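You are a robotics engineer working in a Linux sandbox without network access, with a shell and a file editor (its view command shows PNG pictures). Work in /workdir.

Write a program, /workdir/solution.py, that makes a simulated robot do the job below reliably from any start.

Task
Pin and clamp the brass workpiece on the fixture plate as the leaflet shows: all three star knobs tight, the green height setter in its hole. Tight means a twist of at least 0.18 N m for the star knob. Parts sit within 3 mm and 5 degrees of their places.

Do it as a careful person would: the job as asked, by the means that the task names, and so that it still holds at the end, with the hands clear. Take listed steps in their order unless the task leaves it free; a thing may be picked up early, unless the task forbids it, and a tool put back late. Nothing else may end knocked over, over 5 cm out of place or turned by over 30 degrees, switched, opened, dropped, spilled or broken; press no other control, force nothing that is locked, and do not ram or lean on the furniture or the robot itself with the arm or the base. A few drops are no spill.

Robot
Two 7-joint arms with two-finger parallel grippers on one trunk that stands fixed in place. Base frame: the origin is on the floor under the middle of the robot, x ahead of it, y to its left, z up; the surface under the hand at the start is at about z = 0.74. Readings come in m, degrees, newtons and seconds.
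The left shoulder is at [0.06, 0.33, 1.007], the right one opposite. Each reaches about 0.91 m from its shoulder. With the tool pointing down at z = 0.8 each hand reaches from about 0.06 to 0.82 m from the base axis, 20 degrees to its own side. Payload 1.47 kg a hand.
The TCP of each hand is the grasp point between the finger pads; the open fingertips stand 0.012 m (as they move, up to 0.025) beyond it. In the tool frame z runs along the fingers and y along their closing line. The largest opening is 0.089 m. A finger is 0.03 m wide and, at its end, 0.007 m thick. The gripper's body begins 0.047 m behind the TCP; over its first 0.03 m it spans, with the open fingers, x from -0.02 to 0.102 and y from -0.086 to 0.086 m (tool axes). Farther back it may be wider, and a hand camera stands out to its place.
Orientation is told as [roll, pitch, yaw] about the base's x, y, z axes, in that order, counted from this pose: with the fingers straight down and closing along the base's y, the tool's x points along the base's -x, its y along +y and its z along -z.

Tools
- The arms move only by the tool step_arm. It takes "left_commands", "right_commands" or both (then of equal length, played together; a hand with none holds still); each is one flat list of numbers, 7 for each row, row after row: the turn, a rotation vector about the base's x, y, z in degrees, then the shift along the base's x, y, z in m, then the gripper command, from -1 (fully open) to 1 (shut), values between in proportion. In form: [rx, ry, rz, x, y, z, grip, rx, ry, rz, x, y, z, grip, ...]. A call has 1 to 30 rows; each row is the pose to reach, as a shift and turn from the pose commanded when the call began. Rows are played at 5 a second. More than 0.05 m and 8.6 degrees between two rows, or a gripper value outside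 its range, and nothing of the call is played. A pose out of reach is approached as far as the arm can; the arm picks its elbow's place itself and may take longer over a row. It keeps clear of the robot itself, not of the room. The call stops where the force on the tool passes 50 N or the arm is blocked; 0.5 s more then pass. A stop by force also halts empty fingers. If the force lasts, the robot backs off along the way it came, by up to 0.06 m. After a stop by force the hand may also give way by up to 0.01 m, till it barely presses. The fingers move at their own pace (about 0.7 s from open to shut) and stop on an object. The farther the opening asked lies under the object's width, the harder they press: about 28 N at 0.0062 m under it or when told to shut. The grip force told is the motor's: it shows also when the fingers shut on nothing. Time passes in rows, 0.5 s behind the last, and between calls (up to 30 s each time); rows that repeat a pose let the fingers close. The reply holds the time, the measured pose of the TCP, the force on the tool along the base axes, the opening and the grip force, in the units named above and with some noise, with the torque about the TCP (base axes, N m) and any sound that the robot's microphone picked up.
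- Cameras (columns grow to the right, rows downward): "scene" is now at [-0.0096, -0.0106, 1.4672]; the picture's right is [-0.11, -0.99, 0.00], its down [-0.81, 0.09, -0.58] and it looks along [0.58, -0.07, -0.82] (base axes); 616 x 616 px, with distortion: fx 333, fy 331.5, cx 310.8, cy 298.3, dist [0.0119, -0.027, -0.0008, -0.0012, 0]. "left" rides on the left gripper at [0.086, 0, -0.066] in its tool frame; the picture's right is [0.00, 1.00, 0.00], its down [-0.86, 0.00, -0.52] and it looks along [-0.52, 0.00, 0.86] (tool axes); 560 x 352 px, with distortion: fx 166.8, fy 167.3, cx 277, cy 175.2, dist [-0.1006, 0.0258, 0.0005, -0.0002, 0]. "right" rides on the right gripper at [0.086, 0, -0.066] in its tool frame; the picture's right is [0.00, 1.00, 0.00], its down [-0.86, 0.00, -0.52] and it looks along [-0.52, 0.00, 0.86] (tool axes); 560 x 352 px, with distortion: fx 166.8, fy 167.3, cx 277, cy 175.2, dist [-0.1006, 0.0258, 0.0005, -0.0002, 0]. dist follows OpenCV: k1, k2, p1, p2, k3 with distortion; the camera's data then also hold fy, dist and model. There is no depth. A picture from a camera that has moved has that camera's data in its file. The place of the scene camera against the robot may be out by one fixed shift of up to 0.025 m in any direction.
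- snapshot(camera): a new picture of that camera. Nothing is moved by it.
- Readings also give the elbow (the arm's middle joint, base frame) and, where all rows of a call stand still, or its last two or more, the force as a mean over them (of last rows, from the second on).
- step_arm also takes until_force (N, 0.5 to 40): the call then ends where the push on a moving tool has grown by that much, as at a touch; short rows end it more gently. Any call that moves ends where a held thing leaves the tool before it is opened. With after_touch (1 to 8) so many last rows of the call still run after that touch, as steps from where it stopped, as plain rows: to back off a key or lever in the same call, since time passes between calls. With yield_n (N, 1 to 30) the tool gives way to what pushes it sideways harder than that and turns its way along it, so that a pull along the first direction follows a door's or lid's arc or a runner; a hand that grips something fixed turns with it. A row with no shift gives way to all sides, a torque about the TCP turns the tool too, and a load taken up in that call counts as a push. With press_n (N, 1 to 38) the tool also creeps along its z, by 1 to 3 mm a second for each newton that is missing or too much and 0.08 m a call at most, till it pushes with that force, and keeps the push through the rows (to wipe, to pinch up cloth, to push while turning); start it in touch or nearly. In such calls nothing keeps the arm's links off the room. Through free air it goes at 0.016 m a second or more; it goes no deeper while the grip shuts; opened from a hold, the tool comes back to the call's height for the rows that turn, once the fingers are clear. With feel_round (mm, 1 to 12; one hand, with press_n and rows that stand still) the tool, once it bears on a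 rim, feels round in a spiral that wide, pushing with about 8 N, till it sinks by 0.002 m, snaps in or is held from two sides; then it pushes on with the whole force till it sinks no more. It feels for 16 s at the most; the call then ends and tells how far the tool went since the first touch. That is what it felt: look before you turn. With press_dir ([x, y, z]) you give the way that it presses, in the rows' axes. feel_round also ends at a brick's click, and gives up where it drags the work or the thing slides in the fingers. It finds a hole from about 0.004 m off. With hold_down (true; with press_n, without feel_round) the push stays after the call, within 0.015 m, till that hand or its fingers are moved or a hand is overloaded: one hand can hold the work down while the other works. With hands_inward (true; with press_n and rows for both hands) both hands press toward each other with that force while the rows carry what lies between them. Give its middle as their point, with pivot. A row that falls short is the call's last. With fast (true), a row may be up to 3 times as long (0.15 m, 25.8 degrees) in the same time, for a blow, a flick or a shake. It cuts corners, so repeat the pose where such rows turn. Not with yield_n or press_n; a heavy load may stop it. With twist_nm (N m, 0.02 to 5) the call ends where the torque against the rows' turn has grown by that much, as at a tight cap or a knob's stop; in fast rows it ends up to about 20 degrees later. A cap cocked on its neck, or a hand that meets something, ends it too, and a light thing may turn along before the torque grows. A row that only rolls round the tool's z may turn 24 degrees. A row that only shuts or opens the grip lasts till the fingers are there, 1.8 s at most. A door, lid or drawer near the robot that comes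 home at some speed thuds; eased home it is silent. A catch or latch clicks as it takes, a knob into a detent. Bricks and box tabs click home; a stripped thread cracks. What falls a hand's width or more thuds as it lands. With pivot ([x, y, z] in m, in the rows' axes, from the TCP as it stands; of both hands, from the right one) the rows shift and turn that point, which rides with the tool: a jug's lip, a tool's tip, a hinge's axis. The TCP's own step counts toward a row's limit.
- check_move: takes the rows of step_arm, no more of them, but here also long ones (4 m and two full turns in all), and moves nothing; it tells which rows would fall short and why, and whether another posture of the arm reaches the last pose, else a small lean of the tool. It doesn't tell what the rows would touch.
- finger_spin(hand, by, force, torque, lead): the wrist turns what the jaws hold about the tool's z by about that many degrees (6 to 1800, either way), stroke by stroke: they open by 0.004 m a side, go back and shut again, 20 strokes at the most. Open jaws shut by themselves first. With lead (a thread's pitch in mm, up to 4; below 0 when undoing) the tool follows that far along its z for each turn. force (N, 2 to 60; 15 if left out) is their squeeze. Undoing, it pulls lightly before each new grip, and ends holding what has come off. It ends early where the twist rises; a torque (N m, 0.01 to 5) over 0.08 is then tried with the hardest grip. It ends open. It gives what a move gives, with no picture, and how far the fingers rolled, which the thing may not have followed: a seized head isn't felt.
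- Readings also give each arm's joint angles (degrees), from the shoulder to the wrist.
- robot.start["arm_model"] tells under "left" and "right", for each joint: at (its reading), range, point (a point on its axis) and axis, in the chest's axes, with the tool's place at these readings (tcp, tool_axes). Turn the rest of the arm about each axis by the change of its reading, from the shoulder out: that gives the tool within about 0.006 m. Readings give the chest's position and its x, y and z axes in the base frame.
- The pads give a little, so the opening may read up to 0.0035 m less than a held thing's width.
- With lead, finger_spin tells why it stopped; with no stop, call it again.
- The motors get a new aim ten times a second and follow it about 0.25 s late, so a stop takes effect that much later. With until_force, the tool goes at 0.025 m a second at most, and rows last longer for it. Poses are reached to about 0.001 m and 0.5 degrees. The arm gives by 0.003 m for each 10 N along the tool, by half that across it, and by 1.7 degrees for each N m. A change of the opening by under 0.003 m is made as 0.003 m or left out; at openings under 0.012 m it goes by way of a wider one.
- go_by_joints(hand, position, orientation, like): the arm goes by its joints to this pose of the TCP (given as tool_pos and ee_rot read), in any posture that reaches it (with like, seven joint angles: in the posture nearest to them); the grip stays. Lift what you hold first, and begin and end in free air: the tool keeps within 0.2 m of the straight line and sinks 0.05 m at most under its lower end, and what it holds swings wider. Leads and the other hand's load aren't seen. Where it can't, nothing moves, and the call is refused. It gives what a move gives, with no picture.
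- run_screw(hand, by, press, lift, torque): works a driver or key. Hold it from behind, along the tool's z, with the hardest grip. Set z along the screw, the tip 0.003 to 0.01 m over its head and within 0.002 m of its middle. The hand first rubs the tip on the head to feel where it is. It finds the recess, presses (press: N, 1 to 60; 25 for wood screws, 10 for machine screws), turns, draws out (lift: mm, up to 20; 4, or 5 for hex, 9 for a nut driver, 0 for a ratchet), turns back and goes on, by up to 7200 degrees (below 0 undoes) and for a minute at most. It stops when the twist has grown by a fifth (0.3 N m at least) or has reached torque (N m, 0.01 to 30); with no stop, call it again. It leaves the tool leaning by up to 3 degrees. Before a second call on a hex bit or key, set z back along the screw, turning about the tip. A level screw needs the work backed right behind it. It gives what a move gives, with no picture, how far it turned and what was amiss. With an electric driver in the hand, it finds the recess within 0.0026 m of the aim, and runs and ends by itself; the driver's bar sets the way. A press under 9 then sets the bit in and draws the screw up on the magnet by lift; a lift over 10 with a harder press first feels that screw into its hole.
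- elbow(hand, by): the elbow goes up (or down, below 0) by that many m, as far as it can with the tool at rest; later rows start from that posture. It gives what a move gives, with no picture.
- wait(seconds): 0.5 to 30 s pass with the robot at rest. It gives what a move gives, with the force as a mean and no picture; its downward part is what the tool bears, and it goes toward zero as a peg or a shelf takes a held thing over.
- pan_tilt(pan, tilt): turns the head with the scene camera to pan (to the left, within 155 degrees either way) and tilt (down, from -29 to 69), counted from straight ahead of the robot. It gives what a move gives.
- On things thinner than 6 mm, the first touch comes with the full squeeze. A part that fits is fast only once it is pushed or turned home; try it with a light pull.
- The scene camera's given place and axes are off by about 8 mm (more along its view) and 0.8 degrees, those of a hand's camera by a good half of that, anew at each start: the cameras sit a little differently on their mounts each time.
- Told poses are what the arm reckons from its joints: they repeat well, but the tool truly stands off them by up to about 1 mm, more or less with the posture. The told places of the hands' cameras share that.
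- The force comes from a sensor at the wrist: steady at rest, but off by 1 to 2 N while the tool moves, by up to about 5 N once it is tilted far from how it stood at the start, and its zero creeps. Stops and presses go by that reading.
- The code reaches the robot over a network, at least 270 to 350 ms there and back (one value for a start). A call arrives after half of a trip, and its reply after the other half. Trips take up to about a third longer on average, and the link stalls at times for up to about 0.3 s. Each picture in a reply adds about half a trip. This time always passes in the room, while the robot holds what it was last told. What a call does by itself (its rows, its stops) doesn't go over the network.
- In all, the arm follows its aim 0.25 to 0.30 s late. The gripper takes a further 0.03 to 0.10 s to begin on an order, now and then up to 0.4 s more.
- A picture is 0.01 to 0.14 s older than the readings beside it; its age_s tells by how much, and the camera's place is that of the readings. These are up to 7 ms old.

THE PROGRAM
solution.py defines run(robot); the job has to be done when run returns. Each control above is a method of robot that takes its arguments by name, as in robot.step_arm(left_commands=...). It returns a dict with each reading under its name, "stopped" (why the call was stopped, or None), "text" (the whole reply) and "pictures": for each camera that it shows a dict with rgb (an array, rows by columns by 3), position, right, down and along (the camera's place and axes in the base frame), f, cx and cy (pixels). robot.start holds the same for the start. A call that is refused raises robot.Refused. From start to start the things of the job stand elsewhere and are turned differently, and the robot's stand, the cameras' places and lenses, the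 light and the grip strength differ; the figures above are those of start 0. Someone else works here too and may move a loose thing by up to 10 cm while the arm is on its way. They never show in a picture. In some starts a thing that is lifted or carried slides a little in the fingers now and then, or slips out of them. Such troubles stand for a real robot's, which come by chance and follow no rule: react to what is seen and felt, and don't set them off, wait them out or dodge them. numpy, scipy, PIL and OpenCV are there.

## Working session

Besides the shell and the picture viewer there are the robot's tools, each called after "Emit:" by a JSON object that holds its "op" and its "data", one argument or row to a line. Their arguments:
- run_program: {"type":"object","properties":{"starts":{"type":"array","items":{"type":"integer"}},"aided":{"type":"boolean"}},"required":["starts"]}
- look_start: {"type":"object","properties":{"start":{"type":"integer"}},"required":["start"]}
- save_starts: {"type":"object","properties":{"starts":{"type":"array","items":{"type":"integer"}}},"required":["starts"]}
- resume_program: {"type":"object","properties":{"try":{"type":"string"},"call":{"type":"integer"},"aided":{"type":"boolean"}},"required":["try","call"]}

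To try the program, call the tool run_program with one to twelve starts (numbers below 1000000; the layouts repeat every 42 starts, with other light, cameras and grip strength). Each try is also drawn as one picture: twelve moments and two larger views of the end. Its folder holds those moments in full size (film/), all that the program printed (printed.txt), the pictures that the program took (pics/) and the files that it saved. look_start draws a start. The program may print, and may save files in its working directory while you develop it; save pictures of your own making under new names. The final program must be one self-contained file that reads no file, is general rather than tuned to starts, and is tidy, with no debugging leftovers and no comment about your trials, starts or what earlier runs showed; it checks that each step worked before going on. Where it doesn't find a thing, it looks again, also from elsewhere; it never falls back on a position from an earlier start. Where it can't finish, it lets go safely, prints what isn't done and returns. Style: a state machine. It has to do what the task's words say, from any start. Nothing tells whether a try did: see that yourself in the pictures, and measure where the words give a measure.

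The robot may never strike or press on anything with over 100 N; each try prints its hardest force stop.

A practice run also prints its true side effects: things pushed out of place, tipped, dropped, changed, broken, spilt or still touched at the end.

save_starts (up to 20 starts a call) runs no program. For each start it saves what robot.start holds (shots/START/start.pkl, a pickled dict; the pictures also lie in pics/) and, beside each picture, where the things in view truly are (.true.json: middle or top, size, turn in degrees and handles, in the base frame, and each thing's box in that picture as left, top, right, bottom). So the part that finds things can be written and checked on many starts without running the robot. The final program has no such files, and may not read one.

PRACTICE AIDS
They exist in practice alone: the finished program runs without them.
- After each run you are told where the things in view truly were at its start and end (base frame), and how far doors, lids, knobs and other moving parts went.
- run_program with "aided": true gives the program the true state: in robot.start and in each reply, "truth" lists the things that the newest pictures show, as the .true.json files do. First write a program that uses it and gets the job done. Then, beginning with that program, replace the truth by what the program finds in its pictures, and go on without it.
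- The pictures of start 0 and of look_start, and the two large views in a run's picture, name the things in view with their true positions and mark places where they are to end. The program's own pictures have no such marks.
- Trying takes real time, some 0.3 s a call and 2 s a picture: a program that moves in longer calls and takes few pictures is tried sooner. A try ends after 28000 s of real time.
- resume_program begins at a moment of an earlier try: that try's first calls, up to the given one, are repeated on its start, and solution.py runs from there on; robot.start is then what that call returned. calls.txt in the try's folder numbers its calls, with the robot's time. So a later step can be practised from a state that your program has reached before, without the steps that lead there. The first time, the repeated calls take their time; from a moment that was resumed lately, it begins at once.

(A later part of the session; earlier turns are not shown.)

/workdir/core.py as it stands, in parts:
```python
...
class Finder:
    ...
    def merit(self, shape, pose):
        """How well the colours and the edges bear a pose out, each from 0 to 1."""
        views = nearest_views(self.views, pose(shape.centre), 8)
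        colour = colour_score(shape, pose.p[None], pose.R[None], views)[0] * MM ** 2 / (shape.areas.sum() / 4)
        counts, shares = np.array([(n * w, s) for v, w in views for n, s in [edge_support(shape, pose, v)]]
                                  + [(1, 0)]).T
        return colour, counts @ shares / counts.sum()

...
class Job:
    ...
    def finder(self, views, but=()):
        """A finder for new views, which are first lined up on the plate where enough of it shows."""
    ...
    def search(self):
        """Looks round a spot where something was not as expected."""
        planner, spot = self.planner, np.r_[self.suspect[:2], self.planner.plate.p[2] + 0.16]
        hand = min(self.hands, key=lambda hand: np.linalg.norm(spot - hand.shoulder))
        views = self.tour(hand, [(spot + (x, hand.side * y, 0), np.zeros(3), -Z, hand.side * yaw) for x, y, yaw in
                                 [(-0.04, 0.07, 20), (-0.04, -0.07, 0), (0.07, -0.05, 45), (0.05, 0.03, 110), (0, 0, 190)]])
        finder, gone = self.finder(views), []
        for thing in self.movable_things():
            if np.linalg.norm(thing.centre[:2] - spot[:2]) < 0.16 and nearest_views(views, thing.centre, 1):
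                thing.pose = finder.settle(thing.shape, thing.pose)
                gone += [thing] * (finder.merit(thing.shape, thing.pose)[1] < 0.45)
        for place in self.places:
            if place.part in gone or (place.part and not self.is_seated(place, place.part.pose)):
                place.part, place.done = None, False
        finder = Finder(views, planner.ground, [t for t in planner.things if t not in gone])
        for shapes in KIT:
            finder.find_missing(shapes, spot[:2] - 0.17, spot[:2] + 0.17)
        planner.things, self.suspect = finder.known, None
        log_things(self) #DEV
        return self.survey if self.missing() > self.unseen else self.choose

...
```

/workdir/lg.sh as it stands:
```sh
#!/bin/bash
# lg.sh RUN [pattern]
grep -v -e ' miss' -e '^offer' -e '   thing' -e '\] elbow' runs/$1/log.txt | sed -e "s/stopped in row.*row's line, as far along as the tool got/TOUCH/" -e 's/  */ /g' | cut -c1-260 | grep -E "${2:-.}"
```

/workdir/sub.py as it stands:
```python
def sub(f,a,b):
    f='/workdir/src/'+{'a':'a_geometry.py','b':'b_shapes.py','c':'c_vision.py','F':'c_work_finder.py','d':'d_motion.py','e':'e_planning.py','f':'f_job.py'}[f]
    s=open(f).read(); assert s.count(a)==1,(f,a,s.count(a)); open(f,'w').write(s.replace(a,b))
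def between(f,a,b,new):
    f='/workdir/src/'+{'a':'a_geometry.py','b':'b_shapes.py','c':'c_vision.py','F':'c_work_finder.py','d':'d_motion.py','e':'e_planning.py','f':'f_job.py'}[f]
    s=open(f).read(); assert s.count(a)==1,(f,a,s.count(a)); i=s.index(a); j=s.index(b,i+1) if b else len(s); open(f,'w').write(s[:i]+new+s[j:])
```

Emit:
{"op": "run_program", "data": {
  "starts": [86,87,88,90,91,93,97,99,100,103,104,108]
}}

```text
start 86: the program ran to its end; ended at 1501 s after 660 calls; force stops 0; side effects: none; picture: runs/015_start86/film.png
truly, at the start (base frame, m): dowel pin middle [0.793, 0.153, 0.758], turned 56.0 degrees; dowel pin middle [0.521, 0.226, 0.758], turned 46.0 degrees; brown spoil board middle [0.48, -0.417, 0.746], turned -90.0 degrees; brass workpiece middle [0.424, -0.126, 0.745], turned 85.0 degrees; black heel post middle [0.683, 0.07, 0.761], turned -68.0 degrees; red strap clamp middle [0.37, -0.013, 0.745], turned 92.0 degrees; black heel post middle [0.483, 0.061, 0.761], turned 10.0 degrees; red strap clamp middle [0.421, 0.004, 0.745], turned 89.0 degrees; black heel post middle [0.462, 0.011, 0.749], turned -97.0 degrees; red strap clamp middle [0.439, 0.121, 0.745], turned 38.0 degrees; green height setter middle [0.589, 0.238, 0.755], turned -61.0 degrees; star knob middle [0.697, -0.082, 0.754], turned -2.0 degrees; star knob middle [0.432, -0.304, 0.754], turned 109.0 degrees; star knob middle [0.653, -0.495, 0.754], turned -107.0 degrees; pin holder middle [0.613, 0.135, 0.748], turned -90.0 degrees; brass collar bush middle [0.633, 0.473, 0.748], turned -90.0 degrees
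truly, at the end (base frame, m): dowel pin middle [0.543, -0.135, 0.762], turned 28.0 degrees; dowel pin middle [0.543, -0.085, 0.762], turned -125.0 degrees; brown spoil board middle [0.543, -0.111, 0.762], turned 90.0 degrees; brass workpiece middle [0.544, -0.11, 0.773], turned 90.0 degrees; black heel post middle [0.543, -0.01, 0.766], turned 129.0 degrees; red strap clamp middle [0.542, -0.184, 0.783], turned 90.0 degrees; black heel post middle [0.618, -0.11, 0.766], turned -110.0 degrees; red strap clamp middle [0.592, -0.11, 0.783], turned -179.0 degrees; black heel post middle [0.543, -0.21, 0.766], turned 161.0 degrees; red strap clamp middle [0.544, -0.035, 0.783], turned -90.0 degrees; green height setter middle [0.618, -0.185, 0.76], turned -36.0 degrees; star knob middle [0.543, -0.035, 0.782], turned -131.0 degrees; star knob middle [0.543, -0.185, 0.782], turned -14.0 degrees; star knob middle [0.593, -0.11, 0.782], turned -14.0 degrees; tallest rib middle [0.44, -0.606, 0.807], turned -90.0 degrees; tail bone middle [0.44, -0.642, 0.765], turned -90.0 degrees
The set-up is complete.
t 1500.8 cpu 101

start 87: the program ran to its end; ended at 1223 s after 536 calls; force stops 0; side effects: none; picture: runs/015_start87/film.png
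truly, at the start (base frame, m): dowel pin middle [0.747, 0.158, 0.758], turned -108.0 degrees; dowel pin middle [0.804, 0.196, 0.758], turned 52.0 degrees; brown spoil board middle [0.553, -0.314, 0.746], turned -22.0 degrees; brass workpiece middle [0.472, -0.101, 0.745], turned 35.0 degrees; black heel post middle [0.735, -0.006, 0.761], turned 154.0 degrees; red strap clamp middle [0.487, 0.151, 0.745], turned -111.0 degrees; black heel post middle [0.482, -0.01, 0.761], turned -113.0 degrees; red strap clamp middle [0.424, 0.039, 0.745], turned -72.0 degrees; black heel post middle [0.725, -0.101, 0.761], turned 136.0 degrees; red strap clamp middle [0.477, 0.238, 0.745], turned -35.0 degrees; green height setter middle [0.551, 0.102, 0.755], turned 142.0 degrees; star knob middle [0.758, -0.456, 0.754], turned -61.0 degrees; star knob middle [0.484, -0.432, 0.754], turned -177.0 degrees; star knob middle [0.623, -0.465, 0.754], turned -52.0 degrees; knob holder middle [0.683, -0.36, 0.759], turned -90.0 degrees; pin holder middle [0.663, 0.135, 0.748], turned -90.0 degrees
truly, at the end (base frame, m): dowel pin middle [0.593, -0.085, 0.762], turned -140.0 degrees; dowel pin middle [0.593, -0.135, 0.762], turned 16.0 degrees; brown spoil board middle [0.593, -0.11, 0.762], turned 90.0 degrees; brass workpiece middle [0.593, -0.11, 0.773], turned 90.0 degrees; black heel post middle [0.593, -0.21, 0.766], turned 141.0 degrees; red strap clamp middle [0.593, -0.036, 0.783], turned -90.0 degrees; black heel post middle [0.668, -0.11, 0.766], turned -132.0 degrees; red strap clamp middle [0.642, -0.11, 0.783], turned -180.0 degrees; black heel post middle [0.593, -0.01, 0.766], turned 147.0 degrees; red strap clamp middle [0.593, -0.184, 0.783], turned 90.0 degrees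; green height setter middle [0.551, 0.102, 0.755], turned 142.0 degrees; star knob middle [0.654, 0.002, 0.77], turned 130.0 degrees; star knob middle [0.593, -0.035, 0.782], turned 100.0 degrees; star knob middle [0.643, -0.11, 0.782], turned -5.0 degrees; pin holder middle [0.663, 0.135, 0.748], turned -90.0 degrees; clamping leaflet middle [0.878, -0.121, 0.873], turned -89.0 degrees
align: the left hand stopped: out of reach
align: the star knob cannot be set down as it is held
align: the star knob cannot be set down as it is held
release: the star knob does not sit as it should
ERR TypeError("can't multiply sequence by non-int of type 'numpy.bool'")
t 1222.3 cpu 95

start 88: the program ran to its end; ended at 690 s after 364 calls; force stops 0; side effects: none; picture: runs/015_start88/film.png
truly, at the start (base frame, m): dowel pin middle [0.559, 0.082, 0.758], turned -142.0 degrees; dowel pin middle [0.747, 0.193, 0.758], turned -5.0 degrees; brown spoil board middle [0.492, -0.31, 0.746], turned -165.0 degrees; brass workpiece middle [0.581, -0.42, 0.745], turned 147.0 degrees; black heel post middle [0.521, 0.165, 0.761], turned -72.0 degrees; red strap clamp middle [0.46, 0.126, 0.745], turned -115.0 degrees; black heel post middle [0.513, 0.231, 0.761], turned -85.0 degrees; red strap clamp middle [0.527, 0.276, 0.745], turned 176.0 degrees; black heel post middle [0.41, -0.063, 0.761], turned 146.0 degrees; red strap clamp middle [0.744, -0.059, 0.745], turned 176.0 degrees; green height setter middle [0.465, 0.047, 0.755], turned -45.0 degrees; star knob middle [0.746, -0.179, 0.754], turned 139.0 degrees; star knob middle [0.531, -0.073, 0.75], turned 2.0 degrees; star knob middle [0.547, -0.156, 0.759], turned -145.0 degrees; pin holder middle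 [0.663, 0.185, 0.748], turned -90.0 degrees; knob holder middle [0.683, -0.31, 0.759], turned -90.0 degrees
truly, at the end (base frame, m): dowel pin middle [0.593, -0.035, 0.762], turned 29.0 degrees; dowel pin middle [0.593, -0.085, 0.762], turned 19.0 degrees; brown spoil board middle [0.593, -0.06, 0.762], turned 90.0 degrees; brass workpiece middle [0.593, -0.06, 0.773], turned -90.0 degrees; black heel post middle [0.668, -0.06, 0.766], turned 104.0 degrees; red strap clamp middle [0.46, 0.126, 0.745], turned -115.0 degrees; black heel post middle [0.593, 0.04, 0.766], turned 15.0 degrees; red strap clamp middle [0.527, 0.276, 0.745], turned 176.0 degrees; black heel post middle [0.41, -0.063, 0.761], turned 146.0 degrees; red strap clamp middle [0.744, -0.059, 0.745], turned 176.0 degrees; green height setter middle [0.465, 0.047, 0.755], turned -45.0 degrees; star knob middle [0.746, -0.179, 0.754], turned 139.0 degrees; star knob middle [0.527, 0.01, 0.75], turned -15.0 degrees; star knob middle [0.547, -0.156, 0.759], turned -145.0 degrees; pin holder middle [0.663, 0.185, 0.748], turned -90.0 degrees; silver thumb nut middle [0.62, 0.59, 0.748], turned -90.0 degrees
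insert: the dowel pin sticks 6 mm short of its seat
put_down: the right hand stopped: stopped in row 5 (right hand): the held thing left the tool; the commanded pose is now the measured one
ERR TypeError("can't multiply sequence by non-int of type 'numpy.bool'")
t 689.0 cpu 101

start 90: the program ran to its end; ended at 665 s after 357 calls; force stops 0; side effects: none; picture: runs/015_start90/film.png
truly, at the start (base frame, m): dowel pin middle [0.565, -0.091, 0.758], turned 150.0 degrees; dowel pin middle [0.505, 0.276, 0.758], turned -44.0 degrees; brown spoil board middle [0.648, -0.302, 0.746], turned 111.0 degrees; brass workpiece middle [0.514, -0.394, 0.745], turned 68.0 degrees; black heel post middle [0.515, 0.332, 0.761], turned 25.0 degrees; red strap clamp middle [0.523, 0.216, 0.745], turned -135.0 degrees; black heel post middle [0.542, 0.155, 0.761], turned 120.0 degrees; red strap clamp middle [0.607, 0.222, 0.745], turned -42.0 degrees; black heel post middle [0.853, 0.249, 0.761], turned -23.0 degrees; red strap clamp middle [0.488, -0.067, 0.745], turned 98.0 degrees; green height setter middle [0.491, 0.044, 0.755], turned -88.0 degrees; star knob middle [0.547, -0.26, 0.754], turned 122.0 degrees; star knob middle [0.548, -0.152, 0.754], turned -3.0 degrees; star knob middle [0.799, -0.026, 0.754], turned 95.0 degrees; tallest rib middle [0.54, -0.506, 0.807], turned -90.0 degrees; tail bone middle [0.54, -0.542, 0.765], turned -90.0 degrees
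truly, at the end (base frame, m): dowel pin middle [0.643, 0.015, 0.762], turned -145.0 degrees; dowel pin middle [0.643, -0.035, 0.762], turned 138.0 degrees; brown spoil board middle [0.643, -0.01, 0.762], turned 90.0 degrees; brass workpiece middle [0.643, -0.01, 0.773], turned 90.0 degrees; red strap clamp middle [0.643, 0.064, 0.783], turned -90.0 degrees; black heel post middle [0.718, -0.01, 0.766], turned 94.0 degrees; red strap clamp middle [0.643, -0.084, 0.783], turned 90.0 degrees; black heel post middle [0.643, -0.11, 0.766], turned -45.0 degrees; red strap clamp middle [0.692, -0.01, 0.783], turned 180.0 degrees; green height setter middle [0.491, 0.044, 0.755], turned -88.0 degrees; star knob middle [0.547, -0.26, 0.754], turned 122.0 degrees; star knob middle [0.563, -0.09, 0.75], turned -2.0 degrees; star knob middle [0.799, -0.026, 0.754], turned 95.0 degrees; knob holder middle [0.733, -0.26, 0.759], turned -90.0 degrees; silver thumb nut middle [0.67, 0.64, 0.748], turned -90.0 degrees; tallest rib middle [0.54, -0.506, 0.807], turned -90.0 degrees
fetch: the star knob is not where it was
ERR TypeError("can't multiply sequence by non-int of type 'numpy.bool'")
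t 664.4 cpu 75

start 91: the program ran to its end; ended at 663 s after 355 calls; force stops 0; side effects: none; picture: runs/015_start91/film.png
truly, at the start (base frame, m): dowel pin middle [0.734, 0.113, 0.758], turned 108.0 degrees; dowel pin middle [0.675, 0.133, 0.758], turned 40.0 degrees; brown spoil board middle [0.586, -0.227, 0.746], turned 100.0 degrees; brass workpiece middle [0.477, -0.129, 0.745], turned 137.0 degrees; black heel post middle [0.528, 0.313, 0.761], turned -8.0 degrees; red strap clamp middle [0.46, 0.082, 0.745], turned -180.0 degrees; black heel post middle [0.535, 0.042, 0.761], turned 45.0 degrees; red strap clamp middle [0.484, 0.197, 0.745], turned 162.0 degrees; black heel post middle [0.571, 0.231, 0.761], turned -36.0 degrees; red strap clamp middle [0.733, 0.051, 0.745], turned -42.0 degrees; green height setter middle [0.523, 0.256, 0.755], turned 54.0 degrees; star knob middle [0.501, -0.353, 0.754], turned 170.0 degrees; star knob middle [0.466, 0.016, 0.754], turned 66.0 degrees; star knob middle [0.458, -0.242, 0.754], turned -160.0 degrees; pin holder middle [0.663, 0.235, 0.748], turned -90.0 degrees; knob holder middle [0.683, -0.26, 0.759], turned -90.0 degrees
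truly, at the end (base frame, m): dowel pin middle [0.593, -0.035, 0.762], turned 94.0 degrees; dowel pin middle [0.593, 0.015, 0.762], turned -124.0 degrees; brown spoil board middle [0.593, -0.01, 0.762], turned -90.0 degrees; brass workpiece middle [0.593, -0.01, 0.773], turned 90.0 degrees; black heel post middle [0.593, 0.09, 0.766], turned -86.0 degrees; red strap clamp middle [0.643, -0.009, 0.783], turned 180.0 degrees; black heel post middle [0.593, -0.11, 0.766], turned 50.0 degrees; red strap clamp middle [0.593, 0.064, 0.783], turned -90.0 degrees; black heel post middle [0.668, -0.01, 0.766], turned -93.0 degrees; red strap clamp middle [0.484, -0.065, 0.745], turned 48.0 degrees; green height setter middle [0.523, 0.256, 0.755], turned 54.0 degrees; star knob middle [0.501, -0.353, 0.754], turned 170.0 degrees; star knob middle [0.466, 0.016, 0.754], turned 66.0 degrees; star knob middle [0.458, -0.242, 0.754], turned -160.0 degrees; knob holder middle [0.683, -0.26, 0.759], turned -90.0 degrees; silver thumb nut middle [0.62, 0.64, 0.748], turned -90.0 degrees
align: the left hand stopped: out of reach
align: the strap clamp cannot be set down as it is held
align: the strap clamp cannot be set down as it is held
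ERR TypeError("can't multiply sequence by non-int of type 'numpy.bool'")
t 662.8 cpu 80

start 93: the program ran to its end; ended at 1542 s after 673 calls; force stops 0; side effects: none; picture: runs/015_start93/film.png
truly, at the start (base frame, m): dowel pin middle [0.514, 0.195, 0.758], turned -81.0 degrees; dowel pin middle [0.731, 0.003, 0.758], turned 27.0 degrees; brown spoil board middle [0.785, -0.218, 0.746], turned 154.0 degrees; brass workpiece middle [0.593, -0.379, 0.745], turned -84.0 degrees; black heel post middle [0.709, 0.108, 0.761], turned 8.0 degrees; red strap clamp middle [0.428, 0.123, 0.745], turned -57.0 degrees; black heel post middle [0.787, 0.356, 0.761], turned -47.0 degrees; red strap clamp middle [0.7, 0.161, 0.745], turned -178.0 degrees; black heel post middle [0.406, 0.34, 0.761], turned 47.0 degrees; red strap clamp middle [0.709, 0.322, 0.745], turned -124.0 degrees; green height setter middle [0.407, -0.004, 0.755], turned 56.0 degrees; star knob middle [0.408, -0.093, 0.754], turned -60.0 degrees; star knob middle [0.655, -0.034, 0.758], turned 102.0 degrees; star knob middle [0.594, -0.074, 0.761], turned -2.0 degrees; knob holder middle [0.633, -0.21, 0.759], turned -90.0 degrees; pin holder middle [0.613, 0.285, 0.748], turned -90.0 degrees
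truly, at the end (base frame, m): brown spoil board middle [0.543, 0.04, 0.762], turned -90.0 degrees; brass workpiece middle [0.543, 0.04, 0.773], turned 90.0 degrees; black heel post middle [0.618, 0.04, 0.766], turned 13.0 degrees; red strap clamp middle [0.592, 0.04, 0.783], turned -180.0 degrees; black heel post middle [0.543, 0.14, 0.766], turned -26.0 degrees; red strap clamp middle [0.543, -0.035, 0.783], turned 90.0 degrees; red strap clamp middle [0.543, 0.114, 0.783], turned -91.0 degrees; green height setter middle [0.618, -0.035, 0.76], turned 44.0 degrees; star knob middle [0.593, 0.04, 0.782], turned 123.0 degrees; star knob middle [0.543, -0.035, 0.782], turned -148.0 degrees; star knob middle [0.543, 0.115, 0.782], turned 101.0 degrees; tallest rib middle [0.44, -0.456, 0.807], turned -90.0 degrees; shortest rib middle [0.44, -0.528, 0.78], turned -90.0 degrees; tail bone middle [0.44, -0.492, 0.765], turned -90.0 degrees; short rib middle [0.44, -0.6, 0.789], turned -90.0 degrees; skull half middle [0.439, -0.564, 0.763], turned 0.0 degrees
The set-up is complete.
t 1541.7 cpu 120

start 97: the program ran to its end; ended at 606 s after 321 calls; force stops 0; side effects: none; picture: runs/015_start97/film.png
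truly, at the start (base frame, m): dowel pin middle [0.456, 0.332, 0.758], turned 102.0 degrees; dowel pin middle [0.634, 0.171, 0.758], turned -154.0 degrees; brown spoil board middle [0.518, -0.234, 0.746], turned 122.0 degrees; brass workpiece middle [0.426, -0.067, 0.745], turned -5.0 degrees; black heel post middle [0.777, 0.322, 0.761], turned 168.0 degrees; red strap clamp middle [0.411, 0.007, 0.745], turned -169.0 degrees; black heel post middle [0.711, 0.092, 0.761], turned 132.0 degrees; red strap clamp middle [0.432, 0.268, 0.745], turned -4.0 degrees; black heel post middle [0.5, 0.19, 0.761], turned 63.0 degrees; red strap clamp middle [0.436, 0.19, 0.745], turned -71.0 degrees; green height setter middle [0.715, 0.373, 0.755], turned 142.0 degrees; star knob middle [0.673, 0.013, 0.754], turned -141.0 degrees; star knob middle [0.64, -0.348, 0.754], turned -129.0 degrees; star knob middle [0.407, -0.18, 0.754], turned 131.0 degrees; pin holder middle [0.613, 0.285, 0.748], turned -90.0 degrees; knob holder middle [0.633, -0.21, 0.759], turned -90.0 degrees
truly, at the end (base frame, m): dowel pin middle [0.543, 0.015, 0.762], turned -153.0 degrees; dowel pin middle [0.543, 0.065, 0.762], turned -144.0 degrees; brown spoil board middle [0.543, 0.04, 0.762], turned -91.0 degrees; brass workpiece middle [0.544, 0.04, 0.773], turned -90.0 degrees; black heel post middle [0.543, -0.06, 0.766], turned 121.0 degrees; red strap clamp middle [0.593, 0.04, 0.783], turned -180.0 degrees; black heel post middle [0.543, 0.14, 0.766], turned 174.0 degrees; red strap clamp middle [0.432, 0.268, 0.745], turned -4.0 degrees; black heel post middle [0.618, 0.04, 0.766], turned 53.0 degrees; red strap clamp middle [0.435, 0.191, 0.745], turned -79.0 degrees; star knob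 middle [0.673, 0.013, 0.754], turned -141.0 degrees; star knob middle [0.64, -0.348, 0.754], turned -129.0 degrees; star knob middle [0.407, -0.18, 0.754], turned 131.0 degrees; tallest rib middle [0.44, -0.456, 0.807], turned -90.0 degrees; shortest rib middle [0.44, -0.528, 0.78], turned -90.0 degrees; tail bone middle [0.44, -0.492, 0.765], turned -90.0 degrees
fetch: the right hand stopped: stopped in row 4 (right hand): the held thing left the tool; the commanded pose is now the measured one
ERR TypeError("can't multiply sequence by non-int of type 'numpy.bool'")
t 604.9 cpu 72

start 99: the program ran to its end; ended at 1472 s after 612 calls; force stops 0; side effects: none; picture: runs/015_start99/film.png
truly, at the start (base frame, m): dowel pin middle [0.577, 0.277, 0.758], turned -95.0 degrees; dowel pin middle [0.497, 0.167, 0.758], turned -43.0 degrees; brown spoil board middle [0.47, -0.157, 0.746], turned 129.0 degrees; brass workpiece middle [0.55, -0.334, 0.745], turned -3.0 degrees; black heel post middle [0.745, -0.003, 0.761], turned -31.0 degrees; red strap clamp middle [0.438, 0.202, 0.745], turned -103.0 degrees; black heel post middle [0.453, 0.023, 0.761], turned -22.0 degrees; red strap clamp middle [0.574, 0.184, 0.745], turned -94.0 degrees; black heel post middle [0.514, -0.014, 0.761], turned -69.0 degrees; red strap clamp middle [0.759, 0.247, 0.745], turned 70.0 degrees; green height setter middle [0.5, 0.11, 0.755], turned -24.0 degrees; star knob middle [0.74, -0.194, 0.754], turned -35.0 degrees; star knob middle [0.696, -0.068, 0.758], turned 127.0 degrees; star knob middle [0.629, -0.438, 0.754], turned 124.0 degrees; pin holder middle [0.663, 0.185, 0.748], turned -90.0 degrees; knob holder middle [0.683, -0.31, 0.759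], turned -90.0 degrees
truly, at the end (base frame, m): brown spoil board middle [0.594, -0.061, 0.762], turned 90.0 degrees; brass workpiece middle [0.593, -0.06, 0.773], turned -90.0 degrees; black heel post middle [0.593, -0.16, 0.766], turned -1.0 degrees; red strap clamp middle [0.642, -0.06, 0.783], turned -180.0 degrees; black heel post middle [0.668, -0.06, 0.766], turned -78.0 degrees; red strap clamp middle [0.594, 0.014, 0.783], turned -87.0 degrees; black heel post middle [0.593, 0.04, 0.766], turned -49.0 degrees; red strap clamp middle [0.593, -0.135, 0.783], turned 90.0 degrees; green height setter middle [0.668, -0.135, 0.76], turned 140.0 degrees; star knob middle [0.593, 0.015, 0.782], turned -4.0 degrees; star knob middle [0.593, -0.135, 0.782], turned -22.0 degrees; star knob middle [0.643, -0.06, 0.782], turned -93.0 degrees; tallest rib middle [0.49, -0.556, 0.807], turned -90.0 degrees; tail bone middle [0.49, -0.592, 0.765], turned -90.0 degrees; shortest rib middle [0.49, -0.628, 0.78], turned -90.0 degrees; skull half middle [0.489, -0.664, 0.763], turned 0.0 degrees
The set-up is complete.
t 1471.9 cpu 119

start 100: the program ran to its end; ended at 353 s after 189 calls; force stops 0; side effects: none; picture: runs/015_start100/film.png
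truly, at the start (base frame, m): dowel pin middle [0.679, 0.23, 0.746], turned 90.0 degrees; dowel pin middle [0.498, 0.191, 0.758], turned 55.0 degrees; brown spoil board middle [0.43, -0.363, 0.746], turned -64.0 degrees; brass workpiece middle [0.411, -0.226, 0.745], turned 101.0 degrees; black heel post middle [0.684, 0.042, 0.761], turned -133.0 degrees; red strap clamp middle [0.444, -0.065, 0.745], turned 73.0 degrees; black heel post middle [0.777, 0.283, 0.761], turned -161.0 degrees; red strap clamp middle [0.409, 0.261, 0.745], turned -30.0 degrees; black heel post middle [0.408, 0.005, 0.761], turned 148.0 degrees; red strap clamp middle [0.434, 0.121, 0.745], turned -138.0 degrees; green height setter middle [0.464, -0.132, 0.755], turned -83.0 degrees; star knob middle [0.739, -0.271, 0.754], turned -73.0 degrees; star knob middle [0.659, -0.048, 0.754], turned -168.0 degrees; star knob middle [0.555, -0.456, 0.754], turned 163.0 degrees; pin holder middle [0.594, 0.201, 0.748], turned -91.0 degrees; knob holder middle [0.633, -0.31, 0.759], turned -90.0 degrees
truly, at the end (base frame, m): dowel pin middle [0.543, -0.085, 0.762], turned 153.0 degrees; dowel pin middle [0.543, -0.035, 0.762], turned -100.0 degrees; brown spoil board middle [0.543, -0.059, 0.762], turned -90.0 degrees; brass workpiece middle [0.416, -0.223, 0.745], turned 110.0 degrees; black heel post middle [0.684, 0.042, 0.761], turned -133.0 degrees; red strap clamp middle [0.444, -0.065, 0.745], turned 73.0 degrees; black heel post middle [0.777, 0.283, 0.761], turned -161.0 degrees; red strap clamp middle [0.409, 0.261, 0.745], turned -30.0 degrees; black heel post middle [0.408, 0.005, 0.761], turned 148.0 degrees; red strap clamp middle [0.434, 0.121, 0.745], turned -138.0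 degrees; green height setter middle [0.464, -0.132, 0.755], turned -83.0 degrees; star knob middle [0.739, -0.271, 0.754], turned -73.0 degrees; star knob middle [0.659, -0.048, 0.754], turned -168.0 degrees; star knob middle [0.555, -0.456, 0.754], turned 163.0 degrees; knob holder middle [0.633, -0.31, 0.759], turned -90.0 degrees; silver thumb nut middle [0.57, 0.59, 0.748], turned -90.0 degrees
align: the left hand stopped: stopped in row 4 (left hand): the held thing left the tool; the commanded pose is now the measured one
ERR TypeError("can't multiply sequence by non-int of type 'numpy.bool'")
t 352.0 cpu 51

start 103: the program ran to its end; ended at 597 s after 323 calls; force stops 0; side effects: none; picture: runs/015_start103/film.png
truly, at the start (base frame, m): dowel pin middle [0.621, 0.115, 0.758], turned -54.0 degrees; dowel pin middle [0.432, -0.182, 0.758], turned -34.0 degrees; brown spoil board middle [0.715, -0.4, 0.746], turned -70.0 degrees; brass workpiece middle [0.454, -0.328, 0.745], turned -87.0 degrees; black heel post middle [0.596, 0.063, 0.761], turned -175.0 degrees; red strap clamp middle [0.333, 0.163, 0.745], turned 103.0 degrees; black heel post middle [0.381, 0.314, 0.761], turned 136.0 degrees; red strap clamp middle [0.37, 0.012, 0.745], turned 58.0 degrees; black heel post middle [0.651, 0.16, 0.761], turned 19.0 degrees; red strap clamp middle [0.445, 0.202, 0.745], turned 36.0 degrees; green height setter middle [0.408, 0.103, 0.755], turned 26.0 degrees; star knob middle [0.594, -0.007, 0.757], turned 22.0 degrees; star knob middle [0.713, -0.262, 0.754], turned -166.0 degrees; star knob middle [0.587, -0.117, 0.76], turned 133.0 degrees; pin holder middle [0.563, 0.235, 0.748], turned -90.0 degrees; knob holder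 middle [0.583, -0.26, 0.759], turned -90.0 degrees
truly, at the end (base frame, m): dowel pin middle [0.493, 0.015, 0.762], turned 131.0 degrees; dowel pin middle [0.493, -0.035, 0.762], turned 126.0 degrees; brown spoil board middle [0.493, -0.01, 0.762], turned 90.0 degrees; brass workpiece middle [0.493, -0.01, 0.773], turned -90.0 degrees; black heel post middle [0.493, 0.09, 0.766], turned -109.0 degrees; red strap clamp middle [0.543, -0.01, 0.783], turned 180.0 degrees; black heel post middle [0.493, -0.11, 0.766], turned 10.0 degrees; red strap clamp middle [0.37, 0.012, 0.745], turned 58.0 degrees; black heel post middle [0.568, -0.01, 0.766], turned 41.0 degrees; red strap clamp middle [0.448, 0.265, 0.745], turned 40.0 degrees; green height setter middle [0.408, 0.103, 0.755], turned 26.0 degrees; star knob middle [0.594, -0.007, 0.757], turned 22.0 degrees; star knob middle [0.713, -0.262, 0.754], turned -166.0 degrees; star knob middle [0.587, -0.117, 0.76], turned 133.0 degrees; tallest rib middle [0.39, -0.506, 0.807], turned -90.0 degrees; pin holder middle [0.563, 0.235, 0.748], turned -90.0 degrees
fetch: the strap clamp is not between the right fingers
ERR TypeError("can't multiply sequence by non-int of type 'numpy.bool'")
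t 596.4 cpu 74

start 104: the program ran to its end; ended at 265 s after 138 calls; force stops 0; side effects: none; picture: runs/015_start104/film.png
truly, at the start (base frame, m): dowel pin middle [0.716, 0.008, 0.758], turned 4.0 degrees; dowel pin middle [0.5, -0.126, 0.758], turned 49.0 degrees; brown spoil board middle [0.464, -0.372, 0.746], turned 69.0 degrees; brass workpiece middle [0.473, -0.231, 0.745], turned 55.0 degrees; black heel post middle [0.509, -0.082, 0.749], turned 91.0 degrees; red strap clamp middle [0.463, -0.019, 0.745], turned 166.0 degrees; black heel post middle [0.754, -0.072, 0.761], turned -163.0 degrees; red strap clamp middle [0.535, 0.255, 0.745], turned -24.0 degrees; black heel post middle [0.465, 0.115, 0.761], turned -108.0 degrees; red strap clamp middle [0.531, 0.137, 0.745], turned 64.0 degrees; green height setter middle [0.503, 0.049, 0.755], turned 155.0 degrees; star knob middle [0.73, -0.261, 0.754], turned -153.0 degrees; star knob middle [0.635, -0.237, 0.759], turned -20.0 degrees; star knob middle [0.59, -0.46, 0.754], turned -57.0 degrees; knob holder middle [0.683, -0.36, 0.759], turned -90.0 degrees; pin holder middle [0.663, 0.135, 0.748], turned -90.0 degrees
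truly, at the end (base frame, m): dowel pin middle [0.593, -0.135, 0.762], turned -3.0 degrees; dowel pin middle [0.593, -0.085, 0.762], turned 8.0 degrees; brown spoil board middle [0.498, -0.304, 0.752], turned 120.0 degrees; brass workpiece middle [0.473, -0.231, 0.745], turned 55.0 degrees; black heel post middle [0.509, -0.082, 0.749], turned 91.0 degrees; red strap clamp middle [0.463, -0.019, 0.745], turned 166.0 degrees; black heel post middle [0.754, -0.072, 0.761], turned -163.0 degrees; red strap clamp middle [0.535, 0.255, 0.745], turned -24.0 degrees; black heel post middle [0.465, 0.115, 0.761], turned -108.0 degrees; red strap clamp middle [0.531, 0.137, 0.745], turned 64.0 degrees; green height setter middle [0.503, 0.049, 0.755], turned 155.0 degrees; star knob middle [0.73, -0.261, 0.754], turned -153.0 degrees; star knob middle [0.635, -0.237, 0.759], turned -20.0 degrees; star knob middle [0.59, -0.46, 0.754], turned -57.0 degrees; knob holder middle [0.683, -0.36, 0.759], turned -90.0 degrees; silver thumb nut middle [0.62, 0.54, 0.748], turned -90.0 degrees
align: the right hand stopped: stopped in row 12 (right hand): the held thing left the tool; the commanded pose is now the measured one
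ERR TypeError("can't multiply sequence by non-int of type 'numpy.bool'")
t 263.9 cpu 43

start 108: the program ran to its end; ended at 522 s after 278 calls; force stops 0; side effects: none; picture: runs/015_start108/film.png
truly, at the start (base frame, m): dowel pin middle [0.481, 0.176, 0.758], turned -125.0 degrees; dowel pin middle [0.528, 0.224, 0.758], turned -91.0 degrees; brown spoil board middle [0.467, -0.409, 0.746], turned 165.0 degrees; brass workpiece middle [0.439, -0.222, 0.745], turned -7.0 degrees; black heel post middle [0.683, 0.129, 0.761], turned 107.0 degrees; red strap clamp middle [0.402, 0.054, 0.745], turned -11.0 degrees; black heel post middle [0.466, 0.276, 0.761], turned -102.0 degrees; red strap clamp middle [0.419, 0.135, 0.745], turned -112.0 degrees; black heel post middle [0.723, 0.257, 0.761], turned 36.0 degrees; red strap clamp middle [0.449, -0.045, 0.745], turned -55.0 degrees; green height setter middle [0.657, -0.062, 0.755], turned -156.0 degrees; star knob middle [0.56, -0.25, 0.754], turned 49.0 degrees; star knob middle [0.408, -0.133, 0.754], turned 75.0 degrees; star knob middle [0.576, -0.353, 0.754], turned 139.0 degrees; pin holder middle [0.613, 0.185, 0.748], turned -90.0 degrees; knob holder middle [0.633, -0.31, 0.759], turned -90.0 degrees
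truly, at the end (base frame, m): dowel pin middle [0.543, -0.085, 0.762], turned -113.0 degrees; dowel pin middle [0.543, -0.035, 0.762], turned -171.0 degrees; brown spoil board middle [0.543, -0.061, 0.762], turned 90.0 degrees; brass workpiece middle [0.543, -0.06, 0.773], turned -90.0 degrees; black heel post middle [0.618, -0.06, 0.766], turned -61.0 degrees; red strap clamp middle [0.402, 0.054, 0.745], turned -11.0 degrees; black heel post middle [0.543, -0.16, 0.766], turned 156.0 degrees; red strap clamp middle [0.419, 0.135, 0.745], turned -112.0 degrees; black heel post middle [0.543, 0.04, 0.766], turned 114.0 degrees; red strap clamp middle [0.387, -0.03, 0.745], turned -56.0 degrees; green height setter middle [0.657, -0.062, 0.755], turned -156.0 degrees; star knob middle [0.56, -0.25, 0.754], turned 49.0 degrees; star knob middle [0.408, -0.133, 0.754], turned 75.0 degrees; star knob middle [0.576, -0.353, 0.754], turned 139.0 degrees; silver thumb nut middle [0.57, 0.59, 0.748], turned -90.0 degrees; brass collar bush middle [0.633, 0.523, 0.748], turned -90.0 degrees
fetch: the strap clamp is not where it was
ERR TypeError("can't multiply sequence by non-int of type 'numpy.bool'")
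t 521.0 cpu 66
```

```bash
cd /workdir && python3 - <<'E'
from sub import *
sub('f','''                gone += [thing] * (finder.merit(thing.shape, thing.pose)[1] < 0.45)
''','''                if finder.merit(thing.shape, thing.pose)[1] < 0.45:
                    gone.append(thing)
''')
E
for s in 87 91; do grep -B14 -m1 'TROUBLE the star knob cannot\|TROUBLE the strap clamp cannot' runs/015_start$s/log.txt | sed 's/  */ /g' | cut -c1-250; echo; done; ./lg.sh 015_start88 | grep -B32 -m1 'TROUBLE the dowel' | grep -v STATE
```

```text
 fit 61 measure star knob [-2.62 1.02 -0.03] [-0.12 2.97 -0.03] merit [0.09 0.43] [0.32, 0.73]
 off [-1.3721 -0.0046 43.7065] [-2.3 -2.21 0.34]
 miss left [-0.9151 0.4695 -0.0736] [-0.18 0.06 0.23] F [-0.2 -0.3 -0.2] w 0.0326 q [ 40.5 69.6 14.6 26.5 -13.7 78.6 2.2] n 487
 fit 62 measure star knob [-0.8 0.06 -0.37] [ 0.14 1.65 -0.13] merit [0.1 0.44] [0.37, 0.66]
 off [-0.9314 0.1653 36.2213] [-1.26 -1.19 0.38]
 [490 t=1138.5] step_arm {'until_force': 5} ['left hand out of reach, approached as far as the arm can: row 2 (row 2: the arm is stretched; short by 0.004 m and 1.0 degrees)']
 miss left [-2.8057 2.5612 -0.2748] [-1.05 -0.98 0.38] F [-0.3 -0.2 -0.4] w 0.0326 q [ 41.4 70.5 11.8 24.6 -11.1 79.6 1.4] n 490
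TROUBLE the left hand stopped: out of reach
STATE recover 1138.5 490 89
 miss right [ 0.1959 0.1494 -0.0916] [-0.21 -0. -0.07] F [-3.4 1.2 0.8] w 0.0888 q [ -4.7 17.2 -13.5 120.9 66.1 69.1 45.7] n 491
 miss right [-0.1822 -0.0589 0.1653] [-0.22 -0.06 -0.15] F [-3.1 1.1 0.2] w 0.0888 q [ -7.2 15.1 -15.7 119.8 62.3 73.4 47. ] n 492
 miss right [-0.5049 -0.1538 0.4661] [-0.12 0.06 0.14] F [-1. -0.3 0.4] w 0.0888 q [ -7. -8.3 -16.2 125.3 6.9 64.1 -85.2] n 493
 miss right [ 0.3098 -0.2528 0.0186] [-0.2 0.1 0.1] F [-0.3 -0.3 0. ] w 0.0888 q [ -5.9 -11.1 -16.9 126.1 -3.8 64.6 -111. ] n 494
STATE align 1148.7 494 89
TROUBLE the star knob cannot be set down as it is held

 fit 41 measure strap clamp [-2.09 0.18 2.13] [-0.11 -5.19 -0.14] merit [0.01 0.66] [0.61, 0.73]
 off [-0.2188 -2.669 20.424 ] [-5. -0.11 0.31]
 miss left [ 0.2878 -0.1262 -0.1589] [-0.1 -0.21 0.18] F [ 0. 0.6 -1.7] w 0.022 q [ 47. 68.1 -15.5 34.9 2.7 87.3 129.5] n 329
 fit 42 measure strap clamp [-3.1 -0.45 5.67] [-0.01 -8.76 0.39] merit [0.01 0.7 ] [0.68, 0.74]
 off [-0.143 -2.159 10.6202] [-8.85 -0.09 -0.23]
 [332 t=618.6] step_arm {'until_force': 5} ['left hand out of reach, approached as far as the arm can: row 1 (row 1: the arm is stretched; short by 0.003 m and 3.0 degrees)']
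 miss left [-1.5104 3.5109 -4.8373] [-7.35 0. -0.19] F [-0.2 0.6 -1.3] w 0.022 q [ 45.4 74.7 -14.7 22.1 1.5 94.4 130.1] n 332
TROUBLE the left hand stopped: out of reach
STATE recover 618.6 332 78
 miss right [-0.2572 -0.3134 -0.6825] [ 0.09 -0.07 0.09] F [-0.1 1.4 0.3] w 0.0887 q [-11.4 23.2 7.9 116.8 65.4 59.9 47.8] n 333
 miss right [ 0.0585 -0.0328 -0.6256] [ 0.09 -0.07 0.09] F [0.3 1.5 0.2] w 0.0887 q [-14. 20.4 5.9 116.6 62.3 64.5 49.1] n 334
 miss right [ 0.2547 0.11 -0.45 ] [ 0.09 -0.03 0.06] F [0.2 0.5 0.1] w 0.0887 q [-20.2 -8. -2. 125.3 7.1 64.6 -92. ] n 335
 miss right [ 0.0684 -0.1982 -0.5392] [0.1 0. 0. ] F [ 0.1 0.2 -0.1] w 0.0887 q [ -19.9 -10.5 -4. 126.1 -0.7 64.4 -113.6] n 336
STATE align 628.5 336 78
TROUBLE the strap clamp cannot be set down as it is held

 off [ 0.0609 0.1894 15.4727] [ 0.97 0.1 -0.16]
 fit 4 measure dowel pin [-0.05 -0.3 1.06] [ 0.07 0.88 -0.01] merit [0.03 0.7 ] [0.74, 0.7]
 off [ 0.0819 -0.2757 15.3503] [ 0.52 0.23 -0.15]
 step 0.0 [ 0.3 -0.9 11.1] [ 0. 0.6 -0.4]
 step 0.0 [ 0.1 -0.8 7.2] [ 0.2 0.5 -0.3]
 step 0.0 [ 0.2 -1.1 3.1] [ 0. 0.7 -0.4]
 step 0.0 [ 0.2 -0.8 -0.9] [ 0.1 0.6 -0.2]
 step 0.0 [ 0.3 -0.8 -0.9] [-2.2 2.1 4.4]
 fit 5 seated dowel pin [0.01 0.31 0.48] [-0.55 1.04 0.04] merit [0.1 0.73] [0.73, 0.75]
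PLAN right pin right pin 1.3 left [0.746 0.1944 0.7581] 
 fit 6 fetch dowel pin [-0.36 0.68 0.01] [ 0.22 -0.05 -0.04] merit [0.38 0.46] [0.46]
 fit 7 measure dowel pin [-3.05 0.28 4.13] [-0.03 2.89 -0.01] merit [-0.01 0.62] [0.73, 0.54]
 off [-0.8184 0.4394 19.73 ] [-1.68 -2.59 0.18]
 fit 8 measure dowel pin [ 0.54 -0.02 -0.67] [-0.09 -0.42 -0.01] merit [0. 0.62] [0.73, 0.56]
 off [ 0.3938 -0.6113 16.6773] [0.22 0.13 0.19]
 fit 9 measure dowel pin [-1.41 0.13 2.96] [-0.07 5.19 -0. ] merit [-0. 0.51] [0.59, 0.59]
 off [ 1.1937 -1.0168 11.6903] [-3. -5.07 0.08]
 fit 10 measure dowel pin [ 0.31 -0.31 -1.69] [ 0. -3.39 0. ] merit [0.02 0.68] [0.79, 0.4]
 off [ 0.3568 0.0453 17.2925] [2.05 2.36 0.18]
 step 0.0 [ 0.4 -0.7 9.9] [ 0.3 0.4 -0.4]
 step 0.0 [ 0.2 -0.5 6.6] [ 0.3 0.4 -0.2]
 step 0.0 [ 0.8 -1.2 6.4] [-0.8 1.1 3.6]
 step 0.7 [ 1.3 -1.6 6.3] [-0.2 0.6 4.4]
 step 1.4 [ 1.3 -1.9 6.3] [ 1.1 -0.9 3.7]
 step 2.1 [ 1.6 -2.3 6.3] [ 0.6 -1.1 3.5]
 step 2.8 [ 1.2 -2.2 6.3] [ 0.6 -0.6 3.8]
TROUBLE the dowel pin sticks 6 mm short of its seat
```

```bash
cd /workdir && python3 - <<'E'
import cv2,glob,numpy as np
def get(r,ns):
    t=[]
    for n in ns:
        im=cv2.imread(glob.glob(f'runs/{r}/fit_{n:03d}.*')[0]); t+=[im[:,i:i+300] for i in range(0,im.shape[1],300)]
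    return t
t=get('015_start88',[7,8,9,10])+get('015_start91',[41,42])+get('015_start87',[61,62])+get('015_start88',[11])
t+=[t[0]*0]*(-len(t)%6)
cv2.imwrite('v/a.png',np.vstack([np.hstack(t[i:i+6]) for i in range(0,len(t),6)]))
E
cat > fits.py <<'E'
"""fits.py RUN 1-6 9 [RUN2 ...] -> v/a.png"""
import sys,glob,cv2,numpy as np
t=[]
for a in sys.argv[1:]:
    if not a.replace('-','').isdigit(): d=a; continue
    for n in range(int(a.split('-')[0]),int(a.split('-')[-1])+1):
        im=cv2.imread(glob.glob(f'/workdir/runs/{d}/fit_{n:03d}.*')[0]); t+=[im[:,i:i+300] for i in range(0,im.shape[1],300)]
n=min(6,len(t)); t+=[t[0]*0]*(-len(t)%n)
cv2.imwrite('/workdir/v/a.png',np.vstack([np.hstack(t[i:i+n]) for i in range(0,len(t),n)]))
E
```

```text
(no output)
```

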